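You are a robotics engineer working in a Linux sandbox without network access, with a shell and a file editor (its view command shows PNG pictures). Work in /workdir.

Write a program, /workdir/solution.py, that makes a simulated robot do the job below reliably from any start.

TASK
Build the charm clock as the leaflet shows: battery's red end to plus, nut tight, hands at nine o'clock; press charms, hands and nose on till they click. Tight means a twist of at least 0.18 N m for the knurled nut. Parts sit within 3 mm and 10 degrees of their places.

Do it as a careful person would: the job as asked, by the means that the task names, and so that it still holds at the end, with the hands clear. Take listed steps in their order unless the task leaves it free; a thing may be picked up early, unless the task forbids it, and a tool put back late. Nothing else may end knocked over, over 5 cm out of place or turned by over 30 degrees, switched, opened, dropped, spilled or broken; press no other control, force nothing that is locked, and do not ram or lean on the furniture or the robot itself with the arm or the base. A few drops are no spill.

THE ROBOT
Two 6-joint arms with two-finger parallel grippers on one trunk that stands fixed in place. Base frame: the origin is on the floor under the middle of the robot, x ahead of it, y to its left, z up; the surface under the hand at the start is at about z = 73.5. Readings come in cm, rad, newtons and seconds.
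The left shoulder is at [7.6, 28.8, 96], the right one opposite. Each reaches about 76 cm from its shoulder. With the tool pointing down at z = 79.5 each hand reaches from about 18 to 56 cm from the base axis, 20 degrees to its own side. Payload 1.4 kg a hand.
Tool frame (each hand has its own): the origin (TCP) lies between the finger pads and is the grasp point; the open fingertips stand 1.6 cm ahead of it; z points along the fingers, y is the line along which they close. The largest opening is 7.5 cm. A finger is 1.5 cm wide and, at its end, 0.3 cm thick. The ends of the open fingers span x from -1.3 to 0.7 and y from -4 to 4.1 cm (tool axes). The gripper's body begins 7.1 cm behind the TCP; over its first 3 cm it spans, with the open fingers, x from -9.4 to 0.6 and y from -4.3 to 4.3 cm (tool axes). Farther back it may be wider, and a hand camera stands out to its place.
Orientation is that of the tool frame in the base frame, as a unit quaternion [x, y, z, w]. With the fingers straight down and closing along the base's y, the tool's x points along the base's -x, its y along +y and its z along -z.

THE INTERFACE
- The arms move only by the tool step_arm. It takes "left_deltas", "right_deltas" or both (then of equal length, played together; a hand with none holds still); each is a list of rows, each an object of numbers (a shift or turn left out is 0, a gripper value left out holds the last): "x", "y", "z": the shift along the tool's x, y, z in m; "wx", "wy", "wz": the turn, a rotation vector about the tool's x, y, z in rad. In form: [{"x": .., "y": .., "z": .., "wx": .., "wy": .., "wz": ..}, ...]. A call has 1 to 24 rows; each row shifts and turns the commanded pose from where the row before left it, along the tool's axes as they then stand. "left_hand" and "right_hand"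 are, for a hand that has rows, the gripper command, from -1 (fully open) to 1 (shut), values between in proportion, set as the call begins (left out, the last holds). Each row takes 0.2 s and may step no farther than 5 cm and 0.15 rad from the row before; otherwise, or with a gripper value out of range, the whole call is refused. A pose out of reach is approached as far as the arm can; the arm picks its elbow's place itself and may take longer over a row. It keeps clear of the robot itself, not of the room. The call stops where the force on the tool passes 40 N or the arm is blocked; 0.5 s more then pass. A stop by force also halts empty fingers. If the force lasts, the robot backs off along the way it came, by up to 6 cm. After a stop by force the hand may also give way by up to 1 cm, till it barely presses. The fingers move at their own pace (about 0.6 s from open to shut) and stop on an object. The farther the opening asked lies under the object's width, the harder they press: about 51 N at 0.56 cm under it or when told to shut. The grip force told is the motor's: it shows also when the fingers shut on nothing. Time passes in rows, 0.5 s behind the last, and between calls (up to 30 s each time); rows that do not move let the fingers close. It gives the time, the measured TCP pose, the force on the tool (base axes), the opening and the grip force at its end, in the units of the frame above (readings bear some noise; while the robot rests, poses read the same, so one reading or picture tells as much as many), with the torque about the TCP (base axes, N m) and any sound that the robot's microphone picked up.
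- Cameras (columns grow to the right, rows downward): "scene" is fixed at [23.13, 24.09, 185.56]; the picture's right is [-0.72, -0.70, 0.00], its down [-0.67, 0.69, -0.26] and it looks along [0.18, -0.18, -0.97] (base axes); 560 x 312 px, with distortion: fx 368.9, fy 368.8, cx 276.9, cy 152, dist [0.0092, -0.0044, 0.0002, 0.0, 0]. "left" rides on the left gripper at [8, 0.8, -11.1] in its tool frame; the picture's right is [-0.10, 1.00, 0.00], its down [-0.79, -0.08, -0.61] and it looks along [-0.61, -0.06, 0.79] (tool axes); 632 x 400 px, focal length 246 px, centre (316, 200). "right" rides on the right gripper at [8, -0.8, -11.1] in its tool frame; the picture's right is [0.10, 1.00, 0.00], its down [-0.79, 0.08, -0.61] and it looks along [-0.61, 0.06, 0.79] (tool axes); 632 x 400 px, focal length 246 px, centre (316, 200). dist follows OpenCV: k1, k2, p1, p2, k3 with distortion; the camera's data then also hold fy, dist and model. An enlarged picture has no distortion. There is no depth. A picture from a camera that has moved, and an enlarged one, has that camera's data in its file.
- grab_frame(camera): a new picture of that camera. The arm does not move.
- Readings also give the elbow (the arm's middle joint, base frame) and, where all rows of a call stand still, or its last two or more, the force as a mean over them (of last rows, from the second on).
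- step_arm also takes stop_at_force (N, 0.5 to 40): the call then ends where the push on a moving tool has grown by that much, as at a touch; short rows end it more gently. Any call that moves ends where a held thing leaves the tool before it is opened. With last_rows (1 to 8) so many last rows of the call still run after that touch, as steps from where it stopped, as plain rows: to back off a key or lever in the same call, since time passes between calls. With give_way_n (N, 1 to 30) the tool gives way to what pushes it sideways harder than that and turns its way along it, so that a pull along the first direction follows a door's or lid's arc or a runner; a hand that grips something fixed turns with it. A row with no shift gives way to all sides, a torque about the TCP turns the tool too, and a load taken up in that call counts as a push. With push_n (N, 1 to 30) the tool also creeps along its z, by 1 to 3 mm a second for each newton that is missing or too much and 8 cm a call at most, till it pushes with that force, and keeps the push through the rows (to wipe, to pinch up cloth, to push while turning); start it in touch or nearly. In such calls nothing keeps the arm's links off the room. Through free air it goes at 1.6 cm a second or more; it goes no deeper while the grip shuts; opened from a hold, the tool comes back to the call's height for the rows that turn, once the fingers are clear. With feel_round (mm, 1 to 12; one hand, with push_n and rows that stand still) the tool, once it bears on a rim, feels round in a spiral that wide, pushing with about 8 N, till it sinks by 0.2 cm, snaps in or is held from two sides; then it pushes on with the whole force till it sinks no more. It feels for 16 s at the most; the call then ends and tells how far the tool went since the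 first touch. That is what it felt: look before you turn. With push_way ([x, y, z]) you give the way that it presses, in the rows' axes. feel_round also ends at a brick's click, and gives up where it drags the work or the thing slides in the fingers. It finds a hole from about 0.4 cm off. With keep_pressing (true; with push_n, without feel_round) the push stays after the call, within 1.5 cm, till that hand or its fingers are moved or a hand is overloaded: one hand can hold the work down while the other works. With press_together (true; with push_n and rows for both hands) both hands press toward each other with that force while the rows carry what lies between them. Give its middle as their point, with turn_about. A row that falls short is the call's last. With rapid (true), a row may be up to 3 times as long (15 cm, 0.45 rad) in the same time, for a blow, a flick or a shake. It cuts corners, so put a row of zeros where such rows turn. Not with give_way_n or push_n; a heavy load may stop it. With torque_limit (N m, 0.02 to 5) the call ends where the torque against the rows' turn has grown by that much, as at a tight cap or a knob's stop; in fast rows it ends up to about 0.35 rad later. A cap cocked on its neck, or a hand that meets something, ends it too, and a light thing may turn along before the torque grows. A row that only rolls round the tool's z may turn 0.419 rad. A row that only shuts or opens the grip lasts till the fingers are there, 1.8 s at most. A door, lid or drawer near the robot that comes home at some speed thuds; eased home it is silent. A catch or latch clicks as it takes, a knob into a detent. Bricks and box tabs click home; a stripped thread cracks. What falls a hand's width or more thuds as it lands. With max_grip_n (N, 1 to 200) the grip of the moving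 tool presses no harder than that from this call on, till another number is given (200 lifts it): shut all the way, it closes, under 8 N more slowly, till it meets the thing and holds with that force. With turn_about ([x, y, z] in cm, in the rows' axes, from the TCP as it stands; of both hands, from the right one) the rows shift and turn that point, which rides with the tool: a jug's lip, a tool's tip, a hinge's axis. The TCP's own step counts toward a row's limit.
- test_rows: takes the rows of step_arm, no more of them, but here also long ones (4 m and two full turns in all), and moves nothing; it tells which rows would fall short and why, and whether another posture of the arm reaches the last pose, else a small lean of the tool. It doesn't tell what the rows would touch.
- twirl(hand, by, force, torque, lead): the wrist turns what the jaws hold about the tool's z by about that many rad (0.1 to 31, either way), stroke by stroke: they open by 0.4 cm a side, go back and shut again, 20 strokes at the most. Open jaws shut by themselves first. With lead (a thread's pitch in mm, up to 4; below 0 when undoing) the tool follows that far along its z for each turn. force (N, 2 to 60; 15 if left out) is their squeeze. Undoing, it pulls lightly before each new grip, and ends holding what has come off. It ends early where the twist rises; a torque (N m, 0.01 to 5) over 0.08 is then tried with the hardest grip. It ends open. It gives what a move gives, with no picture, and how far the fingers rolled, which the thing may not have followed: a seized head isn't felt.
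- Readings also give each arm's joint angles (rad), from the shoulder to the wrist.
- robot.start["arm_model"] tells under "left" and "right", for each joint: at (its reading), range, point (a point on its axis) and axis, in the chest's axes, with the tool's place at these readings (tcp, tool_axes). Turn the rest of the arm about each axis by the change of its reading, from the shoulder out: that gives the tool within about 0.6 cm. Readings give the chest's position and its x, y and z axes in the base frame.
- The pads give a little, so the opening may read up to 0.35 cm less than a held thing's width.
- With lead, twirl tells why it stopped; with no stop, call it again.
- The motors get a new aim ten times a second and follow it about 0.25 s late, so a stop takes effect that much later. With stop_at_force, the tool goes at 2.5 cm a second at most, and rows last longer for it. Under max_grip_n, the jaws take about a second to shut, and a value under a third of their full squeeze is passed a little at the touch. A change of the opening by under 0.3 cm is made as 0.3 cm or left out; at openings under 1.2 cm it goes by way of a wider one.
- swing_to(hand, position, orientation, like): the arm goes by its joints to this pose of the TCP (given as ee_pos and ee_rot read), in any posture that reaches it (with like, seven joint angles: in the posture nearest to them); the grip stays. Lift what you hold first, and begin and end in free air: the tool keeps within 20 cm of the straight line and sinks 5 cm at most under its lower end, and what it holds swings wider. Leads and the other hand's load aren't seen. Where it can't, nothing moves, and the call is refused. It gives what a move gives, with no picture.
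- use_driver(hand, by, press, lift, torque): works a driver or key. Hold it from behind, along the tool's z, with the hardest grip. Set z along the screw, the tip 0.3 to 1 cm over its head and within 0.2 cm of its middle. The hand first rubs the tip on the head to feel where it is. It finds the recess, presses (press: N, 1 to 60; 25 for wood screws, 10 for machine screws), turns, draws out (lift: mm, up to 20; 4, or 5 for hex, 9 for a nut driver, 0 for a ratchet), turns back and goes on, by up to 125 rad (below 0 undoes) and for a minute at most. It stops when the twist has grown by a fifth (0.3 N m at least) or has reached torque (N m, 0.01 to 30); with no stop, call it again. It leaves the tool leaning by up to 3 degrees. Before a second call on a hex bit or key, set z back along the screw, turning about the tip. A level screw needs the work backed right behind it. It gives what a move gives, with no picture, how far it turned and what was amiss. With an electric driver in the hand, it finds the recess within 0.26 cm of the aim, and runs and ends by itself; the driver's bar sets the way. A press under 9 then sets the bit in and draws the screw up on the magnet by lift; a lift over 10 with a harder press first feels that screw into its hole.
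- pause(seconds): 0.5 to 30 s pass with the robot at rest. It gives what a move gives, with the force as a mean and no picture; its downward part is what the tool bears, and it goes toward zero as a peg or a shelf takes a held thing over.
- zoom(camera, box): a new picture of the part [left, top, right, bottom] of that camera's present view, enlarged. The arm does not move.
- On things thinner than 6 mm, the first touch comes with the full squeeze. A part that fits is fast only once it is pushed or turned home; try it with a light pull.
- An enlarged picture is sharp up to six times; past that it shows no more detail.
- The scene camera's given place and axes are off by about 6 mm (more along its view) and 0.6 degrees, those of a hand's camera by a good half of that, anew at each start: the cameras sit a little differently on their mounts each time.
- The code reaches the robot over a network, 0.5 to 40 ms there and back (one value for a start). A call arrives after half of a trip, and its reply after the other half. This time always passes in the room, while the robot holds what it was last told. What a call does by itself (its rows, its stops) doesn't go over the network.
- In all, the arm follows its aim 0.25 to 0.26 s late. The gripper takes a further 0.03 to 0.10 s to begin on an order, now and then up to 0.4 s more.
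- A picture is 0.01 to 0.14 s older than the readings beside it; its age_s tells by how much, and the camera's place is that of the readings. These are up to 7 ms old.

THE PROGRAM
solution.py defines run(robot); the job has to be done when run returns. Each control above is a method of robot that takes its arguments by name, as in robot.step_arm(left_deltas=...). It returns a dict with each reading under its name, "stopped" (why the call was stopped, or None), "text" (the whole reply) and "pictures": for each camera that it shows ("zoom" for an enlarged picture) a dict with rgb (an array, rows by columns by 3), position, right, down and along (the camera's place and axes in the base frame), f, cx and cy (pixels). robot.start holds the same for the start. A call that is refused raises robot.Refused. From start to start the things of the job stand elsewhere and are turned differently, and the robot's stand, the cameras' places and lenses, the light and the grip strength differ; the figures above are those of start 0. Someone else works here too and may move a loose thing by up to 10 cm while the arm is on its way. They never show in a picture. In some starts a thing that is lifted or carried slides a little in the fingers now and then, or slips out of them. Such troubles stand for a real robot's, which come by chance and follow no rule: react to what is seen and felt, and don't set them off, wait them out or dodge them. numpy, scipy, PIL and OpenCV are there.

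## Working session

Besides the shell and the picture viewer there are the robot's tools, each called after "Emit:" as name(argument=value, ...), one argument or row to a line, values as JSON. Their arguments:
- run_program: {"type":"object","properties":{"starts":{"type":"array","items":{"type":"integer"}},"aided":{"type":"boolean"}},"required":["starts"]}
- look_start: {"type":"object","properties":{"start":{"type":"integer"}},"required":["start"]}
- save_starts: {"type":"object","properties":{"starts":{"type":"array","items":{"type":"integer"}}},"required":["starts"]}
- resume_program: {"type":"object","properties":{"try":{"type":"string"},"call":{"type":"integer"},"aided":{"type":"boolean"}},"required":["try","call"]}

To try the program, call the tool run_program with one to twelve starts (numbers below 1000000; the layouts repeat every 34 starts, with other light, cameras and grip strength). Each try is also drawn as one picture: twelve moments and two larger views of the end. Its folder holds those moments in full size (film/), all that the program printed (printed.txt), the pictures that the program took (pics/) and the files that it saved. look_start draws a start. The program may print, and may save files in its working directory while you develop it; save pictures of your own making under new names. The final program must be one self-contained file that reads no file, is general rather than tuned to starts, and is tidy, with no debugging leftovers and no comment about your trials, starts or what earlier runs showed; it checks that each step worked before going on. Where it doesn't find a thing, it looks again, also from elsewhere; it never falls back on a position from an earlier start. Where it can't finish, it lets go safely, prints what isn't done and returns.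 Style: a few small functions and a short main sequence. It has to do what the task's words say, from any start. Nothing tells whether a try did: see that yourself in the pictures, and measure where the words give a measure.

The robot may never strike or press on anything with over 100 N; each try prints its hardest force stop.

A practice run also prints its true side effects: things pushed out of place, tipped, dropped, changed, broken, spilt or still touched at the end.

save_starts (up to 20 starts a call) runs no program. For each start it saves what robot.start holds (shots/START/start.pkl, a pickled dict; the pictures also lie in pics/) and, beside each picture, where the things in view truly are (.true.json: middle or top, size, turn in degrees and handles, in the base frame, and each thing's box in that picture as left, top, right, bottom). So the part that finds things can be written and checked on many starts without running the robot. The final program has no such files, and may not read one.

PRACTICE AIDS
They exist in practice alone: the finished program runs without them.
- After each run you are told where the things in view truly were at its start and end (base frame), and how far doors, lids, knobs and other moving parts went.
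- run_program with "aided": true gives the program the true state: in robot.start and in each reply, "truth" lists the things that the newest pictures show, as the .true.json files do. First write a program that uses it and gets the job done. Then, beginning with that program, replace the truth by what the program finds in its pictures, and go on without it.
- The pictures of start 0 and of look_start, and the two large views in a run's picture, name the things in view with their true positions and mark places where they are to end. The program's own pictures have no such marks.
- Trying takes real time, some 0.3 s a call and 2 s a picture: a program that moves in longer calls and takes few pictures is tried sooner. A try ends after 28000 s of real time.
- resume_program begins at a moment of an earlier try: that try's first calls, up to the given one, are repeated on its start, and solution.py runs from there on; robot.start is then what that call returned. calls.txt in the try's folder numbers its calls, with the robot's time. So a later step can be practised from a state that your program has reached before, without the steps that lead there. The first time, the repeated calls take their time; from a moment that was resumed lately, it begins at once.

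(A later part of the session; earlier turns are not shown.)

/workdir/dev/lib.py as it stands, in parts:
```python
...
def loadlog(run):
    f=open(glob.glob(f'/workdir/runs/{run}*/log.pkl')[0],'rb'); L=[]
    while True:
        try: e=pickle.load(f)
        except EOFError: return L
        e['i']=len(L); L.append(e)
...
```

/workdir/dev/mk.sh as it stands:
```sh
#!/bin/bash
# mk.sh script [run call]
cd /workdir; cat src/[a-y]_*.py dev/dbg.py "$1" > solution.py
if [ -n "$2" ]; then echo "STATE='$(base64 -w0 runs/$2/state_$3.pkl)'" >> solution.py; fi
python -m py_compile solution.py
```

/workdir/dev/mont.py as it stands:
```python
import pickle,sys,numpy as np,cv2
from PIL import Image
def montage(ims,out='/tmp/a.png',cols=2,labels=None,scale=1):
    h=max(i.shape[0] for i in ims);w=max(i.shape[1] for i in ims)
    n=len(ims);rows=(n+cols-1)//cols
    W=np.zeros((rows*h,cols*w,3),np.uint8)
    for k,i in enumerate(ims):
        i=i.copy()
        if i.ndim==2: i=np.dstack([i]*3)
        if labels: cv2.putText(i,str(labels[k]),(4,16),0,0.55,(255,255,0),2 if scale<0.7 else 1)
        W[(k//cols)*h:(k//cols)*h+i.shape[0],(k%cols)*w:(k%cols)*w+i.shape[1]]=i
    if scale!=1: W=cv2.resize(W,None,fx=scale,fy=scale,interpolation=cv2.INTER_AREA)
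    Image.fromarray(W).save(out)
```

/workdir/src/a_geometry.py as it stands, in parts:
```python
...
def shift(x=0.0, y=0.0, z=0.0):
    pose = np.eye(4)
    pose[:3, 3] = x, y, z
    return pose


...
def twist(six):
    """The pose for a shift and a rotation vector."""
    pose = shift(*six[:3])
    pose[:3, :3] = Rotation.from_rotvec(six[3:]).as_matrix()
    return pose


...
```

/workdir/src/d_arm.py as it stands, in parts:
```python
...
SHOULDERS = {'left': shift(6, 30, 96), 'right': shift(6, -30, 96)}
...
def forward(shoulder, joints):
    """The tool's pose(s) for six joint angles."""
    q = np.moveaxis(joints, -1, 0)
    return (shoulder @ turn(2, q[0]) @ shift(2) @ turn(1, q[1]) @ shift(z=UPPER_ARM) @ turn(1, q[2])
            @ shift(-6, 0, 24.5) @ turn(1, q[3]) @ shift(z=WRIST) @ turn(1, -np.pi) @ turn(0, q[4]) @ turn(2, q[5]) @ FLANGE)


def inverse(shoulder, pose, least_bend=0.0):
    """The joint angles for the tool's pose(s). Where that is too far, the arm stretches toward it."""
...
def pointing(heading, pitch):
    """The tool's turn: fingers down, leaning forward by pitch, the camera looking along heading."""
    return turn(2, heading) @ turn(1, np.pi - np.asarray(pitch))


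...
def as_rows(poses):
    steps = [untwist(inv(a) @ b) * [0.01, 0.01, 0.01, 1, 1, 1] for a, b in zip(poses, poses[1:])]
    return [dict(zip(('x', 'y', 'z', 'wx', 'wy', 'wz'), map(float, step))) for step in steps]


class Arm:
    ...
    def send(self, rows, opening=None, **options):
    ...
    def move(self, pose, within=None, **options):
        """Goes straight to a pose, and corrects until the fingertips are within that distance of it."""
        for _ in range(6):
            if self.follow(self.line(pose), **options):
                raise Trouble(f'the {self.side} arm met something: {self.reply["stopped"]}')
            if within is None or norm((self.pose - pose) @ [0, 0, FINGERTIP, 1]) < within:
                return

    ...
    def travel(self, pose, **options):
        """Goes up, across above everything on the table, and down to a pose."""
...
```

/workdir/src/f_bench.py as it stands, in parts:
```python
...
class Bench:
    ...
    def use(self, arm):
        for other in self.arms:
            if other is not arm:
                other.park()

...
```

View /tmp/a.png

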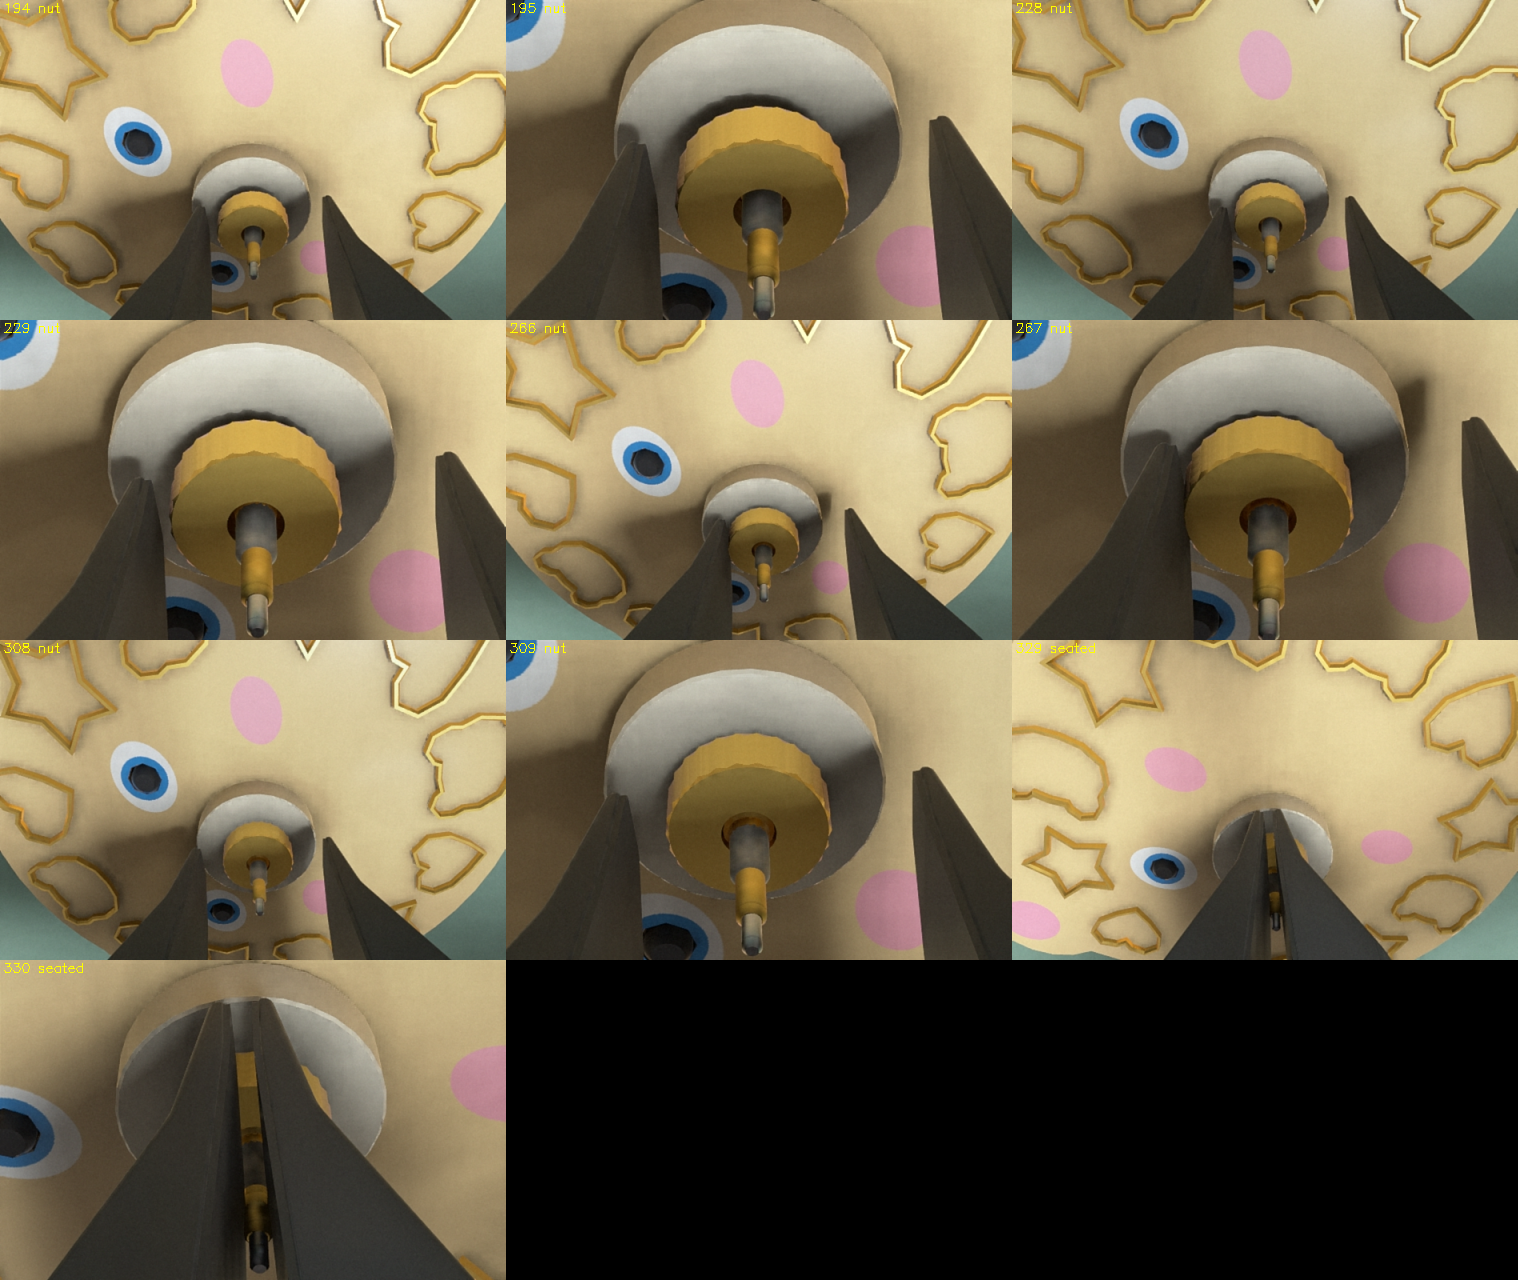

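```bash
cd /workdir; for r in 014 015 016 017; do echo == $r; cat runs/${r}_start2/text.txt | cut -c1-260 | head -44; done
```

```text
== 014
== 015
[509] (44, 'A') rms [[1.2, 1.4, 3.2], [0.9, 1.2, 3.7], [1.2, 1.3, 2.0], [2.1, 1.3, 1.8], [1.2, 1.3, 1.6]]
[509] (44, 'B') rms [[2.4, 1.9, 6.7], [1.3, 1.1, 3.4], [1.1, 0.9, 1.9], [1.4, 0.9, 1.1], [0.7, 0.2, 1.6]]
[509] (44, 'C') rms [[1.9, 1.1, 4.7], [1.7, 1.1, 3.3], [0.9, 0.5, 1.1], [1.0, 0.5, 1.4]]
[509] (44, 'D') rms [[1.8, 1.0, 4.1], [1.0, 1.5, 2.5], [0.9, 0.6, 1.8], [1.0, 0.8, 2.6]]
[509] (56, 'A') rms [[3.6, 2.3, 10.8], [2.7, 1.8, 7.4], [1.9, 1.2, 6.4], [1.1, 1.1, 4.1], [2.0, 1.0, 5.4]]
[509] (56, 'B') rms [[4.2, 2.7, 9.5], [1.1, 2.3, 7.2], [1.6, 1.5, 3.9], [1.2, 1.0, 4.6], [1.7, 0.7, 5.2]]
[509] (56, 'C') rms [[2.9, 3.3, 5.5], [3.8, 1.0, 7.9], [1.1, 1.0, 4.3], [1.9, 1.3, 6.6]]
[509] (56, 'D') rms [[2.9, 1.7, 5.0], [2.5, 1.5, 5.3], [1.2, 0.7, 5.6], [1.6, 0.9, 3.6]]
[509] (40, 'A') rms [[1.1, 1.8, 2.7], [1.3, 1.8, 1.4], [0.7, 0.8, 1.1], [1.1, 0.9, 1.0], [1.2, 1.4, 1.1]]
[509] (40, 'B') rms [[3.7, 4.4, 7.6], [2.6, 2.5, 3.2], [1.1, 0.7, 2.4], [1.0, 0.9, 1.5], [0.6, 0.6, 1.7]]
[509] (40, 'C') rms [[1.7, 2.3, 6.1], [1.3, 1.6, 2.5], [0.6, 1.0, 1.4], [0.8, 0.4, 3.0]]
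[509] (40, 'D') rms [[4.2, 2.0, 6.6], [1.1, 2.3, 2.3], [0.9, 1.3, 2.1], [1.0, 1.1, 1.9]]
== 016
[303] (44, 1) rms [[1.1, 1.5, 2.0], [1.0, 1.0, 1.5], [1.2, 1.6, 2.3], [0.8, 0.8, 1.7], [2.0, 1.5, 2.1], [0.9, 0.7, 1.9]]
[303] (44, 3) rms [[1.8, 1.4, 3.4], [1.0, 1.2, 0.8], [1.4, 1.3, 2.9], [0.8, 0.7, 1.8], [1.6, 1.0, 1.9], [2.2, 1.2, 2.2]]
[303] (44, 6) rms [[1.4, 2.2, 4.4], [1.6, 0.4, 2.7], [1.0, 0.4, 1.9], [0.5, 0.8, 1.0], [0.4, 0.5, 0.9], [0.7, 0.4, 2.5]]
[303] (56, 1) rms [[1.5, 1.5, 4.1], [1.9, 1.0, 1.8], [1.4, 0.9, 3.2], [1.9, 1.6, 4.0], [1.0, 1.3, 1.6], [2.0, 0.8, 2.0]]
[303] (56, 3) rms [[1.6, 1.2, 4.0], [0.6, 0.4, 2.0], [0.8, 0.6, 2.7], [0.6, 0.5, 1.9], [1.0, 0.8, 2.1], [1.4, 1.1, 2.5]]
[303] (56, 6) rms [[1.0, 1.6, 2.2], [1.9, 1.7, 5.5], [2.4, 2.3, 4.7], [0.7, 0.6, 1.5], [1.9, 1.5, 4.9], [1.3, 1.1, 3.3]]
[308] step 5mm [ 0.09  0.05 -0.53] [-0.03 -0.11  0.  ] [-2.0, 0.5, 4.0] [-1.94, 0.91, 4.14] 495.5
[309] step 5mm [ 0.12  0.03 -0.7 ] [-0.03  0.    0.  ] [-1.4, 0.3, 6.3] [-2.17, 1.02, 6.67] 497.0
[310] step 5mm [ 0.18  0.21 -1.18] [-0.08  0.14 -0.  ] [-1.7, 0.0, 10.0] [-2.62, 0.98, 10.45] 498.5
[311] step 5mm [ 0.42  0.21 -1.59] [-0.1  0.5  0. ] [-2.2, 0.9, 13.8] [-2.93, 0.93, 12.87] 500.0
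[312] back [0.61 0.06 0.18] [-0.13  0.39  0.02] [0.2, 0.3, 4.0] [0.62, -0.52, 3.65] 501.5
[313] push 10 [ 0.43  0.14 -1.09] [-0.13  0.5   0.02] [-1.8, 0.8, 9.8] [-0.69, 0.61, 8.19] 504.0
[314] after [ 0.43  0.14 -1.09] [-0.13  0.5   0.02] [-1.5, 1.0, 9.9] [-1.24, 0.63, 9.93] 505.1
[315] push 20 [ 0.3   0.19 -2.61] [-0.13  0.86 -0.03] [-3.0, 0.9, 20.3] [-2.85, 1.19, 17.38] 507.6
[316] after [ 0.33  0.16 -2.51] [-0.13  0.86 -0.04] [-2.8, 1.0, 19.5] [-3.16, 0.97, 19.37] 508.7
[317] push 30 [ 0.43  0.16 -3.68] [-0.11  1.8  -0.06] [-3.5, 0.6, 28.4] [-3.52, 1.3, 27.1] 511.2
[318] after [ 0.41  0.17 -3.65] [-0.11  1.91 -0.06] [-2.9, 1.6, 28.6] [-3.28, 0.98, 28.67] 512.3
[319] up 30 [ 0.69  0.02 -1.19] [-0.13  1.33 -0.06] [1.1, 0.3, 13.7] [0.88, -0.55, 14.11] 514.0
[320] clear [ 5.57 -2.53 31.22] [-0.23 -2.09 -0.07] [0.8, -0.5, -0.7] None 515.4
[325] step 5mm [-0.94 -0.11 -1.97] [ 0.    0.22 -0.  ] [-3.6, 0.5, 2.8] [-3.07, -0.35, 3.33] 524.7
[326] step 5mm [-0.97 -0.07 -2.47] [-0.01  0.22 -0.  ] [-4.2, -0.4, 5.1] [-4.11, -0.63, 5.59] 526.2
[327] step 5mm [-0.92 -0.05 -3.37] [-0.01  0.22  0.02] [-5.9, -0.5, 9.2] [-6.43, -0.69, 8.7] 527.7
[328] step 5mm [-0.67 -0.02 -4.15] [-0.01  0.36  0.02] [-7.6, -0.4, 12.3] [-8.17, -0.9, 11.84] 529.2
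[329] back [-0.55  0.   -1.85] [-0.01  0.36  0.03] [-2.6, 0.1, 4.0] [-1.71, -0.42, 4.62] 530.7
[330] push 10 [-0.73  0.   -3.55] [-0.01  0.36  0.05] [-6.7, -0.9, 9.1] [-4.7, -0.77, 7.74] 533.2
[331] after [-0.73  0.   -3.55] [-0.01  0.36  0.05] [-6.9, 0.0, 10.4] [-6.61, -0.85, 10.39] 534.3
[332] push 20 [-0.71  0.37 -5.52] [-0.13  0.69  0.03] [-12.2, -1.5, 19.4] [-11.28, -1.64, 17.41] 536.8
[333] after [-0.66  0.38 -5.42] [-0.13  0.68  0.03] [-11.1, -2.0, 19.7] [-11.88, -1.86, 19.26] 537.9
[334] push 30 [-0.45  0.4  -7.49] [-0.12  1.52  0.02] [-16.5, -2.2, 28.7] [-15.93, -2.2, 26.72] 540.5
[335] after [-0.45  0.4  -7.49] [-0.12  1.52  0.02] [-16.1, -1.8, 28.2] [-16.44, -2.47, 28.64] 541.6
[336] up 30 [-0.03  0.45 -4.33] [-0.12  1.19  0.03] [-5.9, -0.6, 15.2] [-5.55, -1.09, 14.71] 543.3
[337] clear [-0.37  0.26 25.05] [-0.19 -0.75  0.1 ] [1.4, 0.6, -1.1] None 544.6
== 017
[190] nut0 dial 0.83 [-0.02  0.18 -0.05  0.13 -0.07  0.19] nut 0.55 0.44 tool [-0.06  0.13  2.34] [-0.1, 0.02, 0.01]
[191]    >> fingers rolled: 3.665 | strokes: 3
[192] nut dial 0.72 [-0.08  0.31 -0.06  0.25 -0.07  0.17] nut 0.33 0.26 tool [-0.09  0.51  2.38] [0.04, -0.01, 0.01]
[193]    >> fingers rolled: 4.817 | strokes: 5 | stopped: the grip shut on nothing
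[194] nut dial 0.8 [-0.19  0.23 -0.02  0.25 -0.05  0.04] nut 0.51 0.05 tool [-0.14  0.12  3.  ] [-0.01, 0.01, -0.02]
[195]    >> fingers rolled: 2.758 | strokes: 3
[196] nut dial 0.76 [-0.08  0.3  -0.06  0.06 -0.16 -0.43] nut 0.34 0.15 tool [0.29 0.47 3.09] [-0.01, 0.01, -0.01]
[197]    >> fingers rolled: 0.0 | strokes: 0 | stopped: the grip shut on nothing
[198] nut dial 0.71 [-0.1   0.39 -0.03  0.14 -0.11 -0.41] nut 0.32 0.29 tool [-0.    0.23  2.94] [-0.01, 0.03, 0.01]
[199]    >> fingers rolled: 2.461 | strokes: 2 | stopped: the grip shut on nothing
[200] nut dial 0.85 [ 0.04  0.26 -0.02  0.16 -0.08 -0.76] nut 0.53 0.21 tool [0.11 0.17 3.76] [0.0, 0.08, -0.01]
[201]    >> fingers rolled: 6.283 | strokes: 3
[202] nut dial 0.36 [ 0.15  0.51 -0.17  0.15 -0.01 -0.71] nut 0.26 -0.04 tool [0.28 1.08 2.83] [0.01, 0.05, 0.0]
[205] end dial 0.83 [-0.25  0.73  0.07  0.27  0.05 -4.61] nut 0.65 0.26 tool [0.26 1.14 7.07] [-0.04, -0.01, 0.01]
[205] SNAP nut tightcat: runs/014_start2/text.txt: No such file or directory
```

```bash
cd /workdir/dev; cat > k1.py <<'E'
from lib import *
def rawpose(r,side):
    P=shift(*r[side+'_ee_pos']); P[:3,:3]=Rotation.from_quat(r[side+'_ee_rot']).as_matrix(); return P
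def jac(side,q):
    P=forward(SHOULDERS[side],q); J=[]
    for e in np.eye(6):
        Q=forward(SHOULDERS[side],q+1e-5*e); J.append(np.r_[(Q-P)[:3,3]/100,Rotation.from_matrix(Q[:3,:3]@P[:3,:3].T).as_rotvec()]/1e-5)
    return np.array(J).T
if __name__=='__main__':
  L=[e for e in loadlog('016_start2') if e['kind']=='step' and e['side']=='left']
  L=[e for e in L if e['call']<=312]
  def rel(e):
    T=np.eye(4)
    for r in e['rows']: T=T@twist([100*r.get(k,0) for k in 'xyz']+[r.get(k,0) for k in ('wx','wy','wz')])
    return T
  rels=[rel(e) for e in L]
  Q=np.array([inverse(SHOULDERS['left'],rawpose(e['reply'],'left')) for e in L])
  tau=np.array([-jac('left',q).T@np.r_[e['reply'].get('left_mean force') or e['reply']['left_contact_force'],e['reply']['left_wrist_torque']] for q,e in zip(Q,L)])
  def lags(x):
    C=rawpose(L[0]['reply'],'left')@twist(x); out=[C]
    for T in rels[1:]: C=C@T; out.append(C)
    return inverse(SHOULDERS['left'],np.array(out))-Q
  x=least_squares(lambda x:lags(x)[:-10].ravel(),np.zeros(6)).x
  G=lags(x)*1000
  np.set_printoptions(precision=1)
  for i in list(range(20,60))+list(range(len(L)-9,len(L))): print(L[i]['call'],len(L[i]['rows']),'dq',(Q[i]-Q[i-1])*1000,'lag',G[i],'tau',tau[i].round(2).tolist())
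  for j in range(6): print(j,np.polyfit(G[:,j]/1000,tau[:,j],1),np.std(tau[:,j]-np.polyval(np.polyfit(G[:,j]/1000,tau[:,j],1),G[:,j]/1000)).round(3))
E
python k1.py
```

```text
112 8 dq [ -1.1   1.   11.6 -13.2  -1.8   1.2] lag [ -1.  -13.8  10.4 -10.   -0.6  -1.3] tau [0.09, 0.13, 0.34, 0.29, 0.01, -0.0]
113 8 dq [ -1.4   2.6  20.7 -25.8  -1.3  -1. ] lag [-1.3 -5.9  0.3  1.3  2.9 -0.4] tau [-0.07, 0.18, 0.33, 0.24, -0.03, -0.01]
114 3 dq [-18.2 -53.4 -22.8  93.   -0.3  14.6] lag [ -6.9 -17.7 -16.2   9.8   7.4  10.8] tau [-0.27, -0.49, -0.23, 0.07, -0.09, -0.01]
115 4 dq [ 13.2  -0.3   5.  -31.6   8.2  -9.9] lag [  4.8  14.6 -20.1   2.6   6.6  -5.2] tau [0.17, -0.15, -0.44, -0.4, 0.09, -0.02]
116 4 dq [ 11.2  20.3   8.1 -16.5  -8.7  -6.4] lag [ 2.   8.7  9.  -5.2  1.1 -4.8] tau [0.11, 0.31, 0.15, -0.01, 0.03, -0.04]
117 4 dq [ -6.2  -2.2  44.  -34.8   8.6   1.7] lag [ -3.9 -19.6  -9.3   5.2   6.7   3.8] tau [-0.02, 0.25, 0.8, 0.72, 0.01, 0.03]
118 4 dq [ -4.6  -2.2 -15.4  -0.6  -4.5   0.6] lag [ -3.5  -9.  -15.7   5.5  -2.7   5. ] tau [-0.05, -0.51, -0.63, -0.35, -0.01, -0.01]
119 4 dq [ 4.5  2.7  5.8 -9.8 -3.9  1.5] lag [ 0.4  6.7 -0.4  3.9 -0.7  3.8] tau [-0.0, 0.2, 0.2, 0.1, 0.01, 0.02]
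120 4 dq [  1.9   0.8  16.2 -13.2   5.   -1.5] lag [ 2.6 11.7 -8.5  5.7  9.9  2.2] tau [0.08, 0.17, 0.05, -0.06, 0.04, 0.01]
121 3 dq [  19.4    2.1 -145.2  145.1    0.1  -15.5] lag [  3.   19.6 -23.1  17.8   9.3  -2.5] tau [-0.29, -0.4, -0.77, -0.63, -0.07, 0.02]
122 4 dq [-14.   13.4  38.9 -50.1   0.2   7.8] lag [ -5.6  19.7 -11.2   9.7   8.4  13.4] tau [-0.45, 0.57, 0.25, -0.1, -0.18, 0.05]
123 4 dq [ -9.7   8.9  15.2 -15.    1.9   7.8] lag [-1.7 14.4 -1.1 -0.4  5.   9.2] tau [0.29, 0.28, -0.02, -0.23, 0.12, 0.02]
124 4 dq [ 11.   -4.2  13.9 -23.2  -2.6  -4.8] lag [  4.  -17.5   9.5  -4.8  -3.6  -1.6] tau [0.21, 0.38, 0.46, 0.28, 0.09, -0.08]
125 4 dq [ -0.2   3.5  33.9 -27.9  -3.   -1.5] lag [ 1.5  3.9 -5.2  7.2 -3.5 -1.9] tau [-0.24, 0.21, 0.39, 0.29, -0.12, 0.02]
126 4 dq [  0.1   1.6 -13.6   5.7  -0.1  -0.2] lag [ -1.    4.4 -10.4   5.5   3.1  -1.4] tau [0.02, -0.41, -0.57, -0.37, -0.02, 0.0]
127 4 dq [ -1.6  -0.4   1.8 -14.8   4.2  -1.1] lag [-1.2  7.8  7.9 -3.1  3.9  0.6] tau [-0.03, 0.51, 0.43, 0.13, -0.02, -0.02]
128 3 dq [ 10.9 -41.1 -40.3 104.   -1.4  -6.2] lag [  4.8 -19.  -11.    9.5   4.   -2.6] tau [-0.11, -0.55, -0.46, -0.13, 0.01, -0.04]
129 8 dq [  3.2  25.6  -0.  -30.1  -1.1  -7.6] lag [ 2.5  1.3  3.9 -3.3  2.7  0.8] tau [0.17, -0.32, -0.46, -0.31, 0.06, 0.02]
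130 8 dq [ -5.9   1.5  15.9 -25.5   0.9   7.7] lag [-2.9  1.7 13.1 -7.4  1.3  8.7] tau [0.05, 0.26, 0.25, 0.09, 0.02, 0.05]
131 8 dq [ -2.6   0.7  37.6 -30.   -0.4  -1.2] lag [-3.4  4.8  2.   0.8  1.  -2.1] tau [0.02, 0.31, 0.38, 0.21, 0.02, -0.01]
132 8 dq [-1.2  1.7 -1.5 -8.4  0.5  1.1] lag [ -1.2   8.1 -11.    5.9  -0.1  -5.9] tau [-0.03, -0.14, -0.18, -0.11, -0.02, 0.0]
133 8 dq [ 4.3  1.8  9.2 -6.7  0.4 -6.2] lag [ 3.5 11.2  0.7  3.  -1.2 -2.5] tau [-0.05, 0.36, 0.33, 0.15, -0.02, -0.02]
134 8 dq [ 2.5  6.7 10.9 -9.3 -0.2  7.8] lag [ 4.2 10.  -1.9  1.9 -1.6  7.3] tau [0.14, 0.33, 0.46, 0.29, 0.04, -0.0]
135 3 dq [ -18.7    4.1 -152.8  148.5   -0.9   16.8] lag [ -3.2  12.3 -13.7  10.6  -1.1   6.5] tau [-0.25, -0.48, -1.05, -0.92, -0.11, 0.08]
136 4 dq [ 15.5   4.8  40.3 -53.8  -0.3 -11.8] lag [ 4.7 13.9 -2.7  2.4 -1.5 -6.2] tau [0.1, 0.13, 0.06, -0.03, 0.07, -0.02]
137 4 dq [  1.4  11.8   8.  -13.    1.8  -5.3] lag [ 3.   7.  14.1 -9.9 -3.8 -7.9] tau [0.1, 0.31, 0.19, 0.01, -0.02, 0.03]
138 4 dq [ -4.4  -4.2  41.7 -35.6  -0.6  -3.8] lag [ -0.5 -22.1   3.7  -4.1  -3.6  -5. ] tau [-0.17, 0.19, 0.58, 0.52, -0.04, 0.02]
139 4 dq [-0.3 -0.1 -1.4 -1.6 -3.2  0.4] lag [ -2.6 -17.2  -0.2  -8.5  -0.8   8.4] tau [-0.03, -0.3, -0.44, -0.31, 0.02, -0.02]
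140 4 dq [ -1.7   2.2   4.  -25.2   6.1   3.2] lag [-3.2  2.7  8.8  1.9  2.6  9.3] tau [0.07, 0.25, 0.35, 0.24, 0.01, 0.0]
141 4 dq [-0.9  2.1 10.8  1.1 -2.1  3.1] lag [-3.   4.1 12.3  3.3 -4.2  6.9] tau [-0.03, 0.31, 0.33, 0.17, 0.01, -0.01]
142 3 dq [-10.5 -51.3 -35.3  92.6  -1.3   6.8] lag [ -4.8 -23.9 -11.1  10.8  -5.7  10. ] tau [0.14, -0.02, -0.07, -0.04, 0.03, -0.02]
143 4 dq [ 12.3   1.3  14.1 -37.1  -2.3  -6.7] lag [ 5.1 18.1 -6.3  5.6 -5.2 -6.2] tau [-0.0, 0.07, -0.0, -0.05, 0.0, -0.05]
144 4 dq [  4.6  23.5  18.1 -17.6  -3.5  -1.7] lag [ 0.9 16.7  2.6  0.5  4.7 -4.4] tau [-0.36, 0.42, 0.21, -0.04, -0.15, 0.07]
145 4 dq [ -6.4   8.7  17.3 -23.6   7.8  -0.1] lag [-3.9 11.   1.1  1.9  8.7  5.9] tau [0.19, 0.12, 0.14, 0.08, 0.1, 0.0]
146 4 dq [-3.1 -0.9 -0.1 -3.4 -0.6  1.2] lag [ -5.3 -10.1   8.2  -4.3   3.2   7.6] tau [-0.2, 0.4, 0.55, 0.35, -0.09, 0.03]
147 4 dq [ -1.6  -2.1  30.2 -19.2   1.5  -0.2] lag [ -3.9 -10.5  -6.6   5.4  -2.   10.4] tau [-0.4, 0.03, 0.54, 0.57, -0.14, 0.01]
148 4 dq [ 3.   3.8 -2.8 -6.  -2.6  5.3] lag [  1.   15.  -13.5   2.9  -3.5   7.7] tau [-0.23, -0.59, -1.02, -0.75, -0.08, 0.02]
149 3 dq [   9.3   -9.  -130.9  147.9   -0.9   -7.2] lag [  6.5 -10.6  -1.6  -1.6  -4.1 -10.4] tau [-0.2, -0.41, -0.55, -0.37, -0.05, 0.01]
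150 8 dq [ -5.1  -2.1  61.1 -78.   -0.6  -7.7] lag [ -3.7 -12.    6.   -5.1  -4.3  -2.7] tau [-0.08, 0.2, 0.5, 0.45, -0.04, 0.02]
151 8 dq [ -4.2   9.4  24.  -27.4  -1.4   6.8] lag [-2.9 12.5  4.4  1.3 -3.   6.8] tau [-0.13, 0.29, 0.12, -0.05, -0.07, 0.03]
304 15 dq [  67.8 -405.2  968.4  -86.9 -100.3 -230.9] lag [ 1.4 13.3  9.  -6.2 -5.2 -0.8] tau [0.03, 0.09, 0.11, 0.04, -0.0, -0.02]
305 4 dq [ -0.   50.3   9.7 -48.7 -13.2  -7.1] lag [ 0.8 10.  11.2 -8.1 -5.9 -5.9] tau [-0.14, 0.17, 0.08, -0.04, -0.11, 0.03]
306 4 dq [  1.2  17.4  19.9 -38.4  -4.1  -5.4] lag [-1.1 12.1  4.5 -0.7 -4.9 -3.3] tau [-0.04, 0.33, 0.36, 0.12, -0.05, -0.0]
307 4 dq [-4.4 21.8 -1.4 -6.8  5.3  2.4] lag [-3.5  7.7 -3.5 -6.6  4.7  9.2] tau [0.03, 0.23, -0.37, -0.4, 0.02, -0.05]
308 5 dq [ 0.2 -0.   2.4 -4.4  0.4 -0.2] lag [ -3.2  22.   -5.5 -16.9   4.3   9. ] tau [-0.03, 0.85, -0.27, -0.64, 0.02, -0.04]
309 5 dq [ 0.6  2.1 -2.5  2.4 -0.5 -0.5] lag [ -3.4  34.3  -2.9 -33.8   4.7   9.1] tau [0.03, 1.6, 0.01, -0.77, -0.03, 0.02]
310 5 dq [-0.1  3.1 -2.7  2.   1.5  0.1] lag [ -2.9  45.7  -0.5 -50.    3.2   8.6] tau [0.1, 2.72, 0.44, -0.97, 0.01, 0.01]
311 5 dq [-0.5  6.8 -9.   8.5  0.6  0.6] lag [ -2.   53.7   7.7 -72.6   2.5   7.6] tau [0.13, 3.45, 0.7, -1.11, 0.04, -0.03]
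312 5 dq [-1.6 -5.6  0.4  3.3  0.5 -0.4] lag [ -2.    1.2   8.2 -18.6   2.2   9.6] tau [0.06, 1.32, 0.88, 0.08, 0.03, -0.0]
0 [11.4  0. ] 0.204
1 [2.8 0.1] 0.468
2 [24.8  0.1] 0.465
3 [-7.8  0. ] 0.467
4 [1.1 0. ] 0.07
5 [ 1.5 -0. ] 0.034
```

```bash
cd /workdir; cat > dev/x6.py <<'E'
def main(bench,extra):
    rng=np.random.default_rng(0); R=[]
    arm=bench.arms[0]; bench.use(arm)
    P0=shift(44,8,85)@pointing(-0.5,0.0)
    arm.travel(P0); arm.move(P0,within=0.2)
    cmd=arm.reading+arm.lag
    def go(dq,label,n=1,rest=1):
        nonlocal cmd
        arm.send(as_rows(forward(arm.shoulder,np.linspace(cmd,cmd+dq,n+1)))+[{'x':0}]*rest); cmd=cmd+dq
        r=arm.reply; R.append((label,cmd,np.array(r['left_ee_pos']),np.array(r['left_ee_rot']),r['left_joint angles']))
    go(-arm.lag,'centre')
    for j in (4,3,1):
        e=np.eye(6)[j]/1000
        for s in [2]*14+[-2]*20+[4]*6: go(e*s*(2 if j==1 else 1),f'ramp{j}')
        at=8*(2 if j==1 else 1)
        for k in range(24):
            to=rng.uniform(-20,20)*(1.5 if j==1 else 1); go(e*(to-at),f'rand{j}'); at=to
        go(-e*at,'centre')
    pickle.dump(R,open('R.pkl','wb'))
E
dev/mk.sh dev/x6.py 012_start2 90
```

```text
(no output)
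```

Emit:
resume_program(
  try="012_start2",
  call=90,
)

```text
start 2: the program ran to its end; ended at 345 s after 201 calls; force stops 0; side effects: none; picture: runs/019_start2/film.png
truly, at the start (base frame, cm): bear face dial middle [37.5, 33.0, 74.3], turned 82.0 degrees; clock battery middle [60.6, 19.0, 74.2], turned -11.0 degrees; knurled nut middle [64.6, -6.8, 73.9], turned -180.0 degrees; red bear charm middle [41.1, -27.7, 74.0], turned 65.0 degrees; pink heart charm middle [30.1, -0.5, 74.0], turned -112.0 degrees; gold star charm middle [45.1, -21.8, 74.0], turned 161.0 degrees; yellow bear charm middle [35.8, -40.2, 74.0], turned 141.0 degrees; gold star charm middle [42.0, -38.7, 74.0], turned 84.0 degrees; pink heart charm middle [55.1, -26.3, 74.0], turned -85.0 degrees; blue bear charm middle [33.2, -11.7, 74.0], turned 18.0 degrees; pink heart charm middle [38.9, -20.2, 74.0], turned -99.0 degrees; gold star charm middle [28.9, -25.9, 74.0], turned 68.0 degrees; green bear charm middle [52.7, -12.2, 74.0], turned -88.0 degrees; gold star charm middle [51.8, -36.5, 74.0], turned -98.0 degrees; pink heart charm middle [38.5, -9.2, 74.0], turned -123.0 degrees; hour hand middle [52.4, -21.5, 73.9], turned 176.0 degrees
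truly, at the end (base frame, cm): bear face dial middle [37.5, 33.0, 74.3], turned 82.0 degrees; clock battery middle [60.6, 19.0, 74.2], turned -11.0 degrees; knurled nut middle [64.6, -6.8, 73.9], turned -180.0 degrees; red bear charm middle [41.1, -27.7, 74.0], turned 65.0 degrees; pink heart charm middle [30.1, -0.5, 74.0], turned -112.0 degrees; yellow bear charm middle [35.8, -40.2, 74.0], turned 141.0 degrees; gold star charm middle [42.0, -38.7, 74.0], turned 84.0 degrees; pink heart charm middle [55.1, -26.3, 74.0], turned -85.0 degrees; blue bear charm middle [33.2, -11.7, 74.0], turned 18.0 degrees; pink heart charm middle [38.9, -20.2, 74.0], turned -99.0 degrees; gold star charm middle [28.9, -25.9, 74.0], turned 68.0 degrees; green bear charm middle [52.7, -12.2, 74.0], turned -88.0 degrees; gold star charm middle [51.8, -36.5, 74.0], turned -98.0 degrees; hour hand middle [52.4, -21.5, 73.9], turned 176.0 degrees; minute hand middle [62.4, -29.4, 73.9], turned -109.0 degrees; nose cap middle [64.1, -13.5, 74.2], turned 155.0 degrees
```

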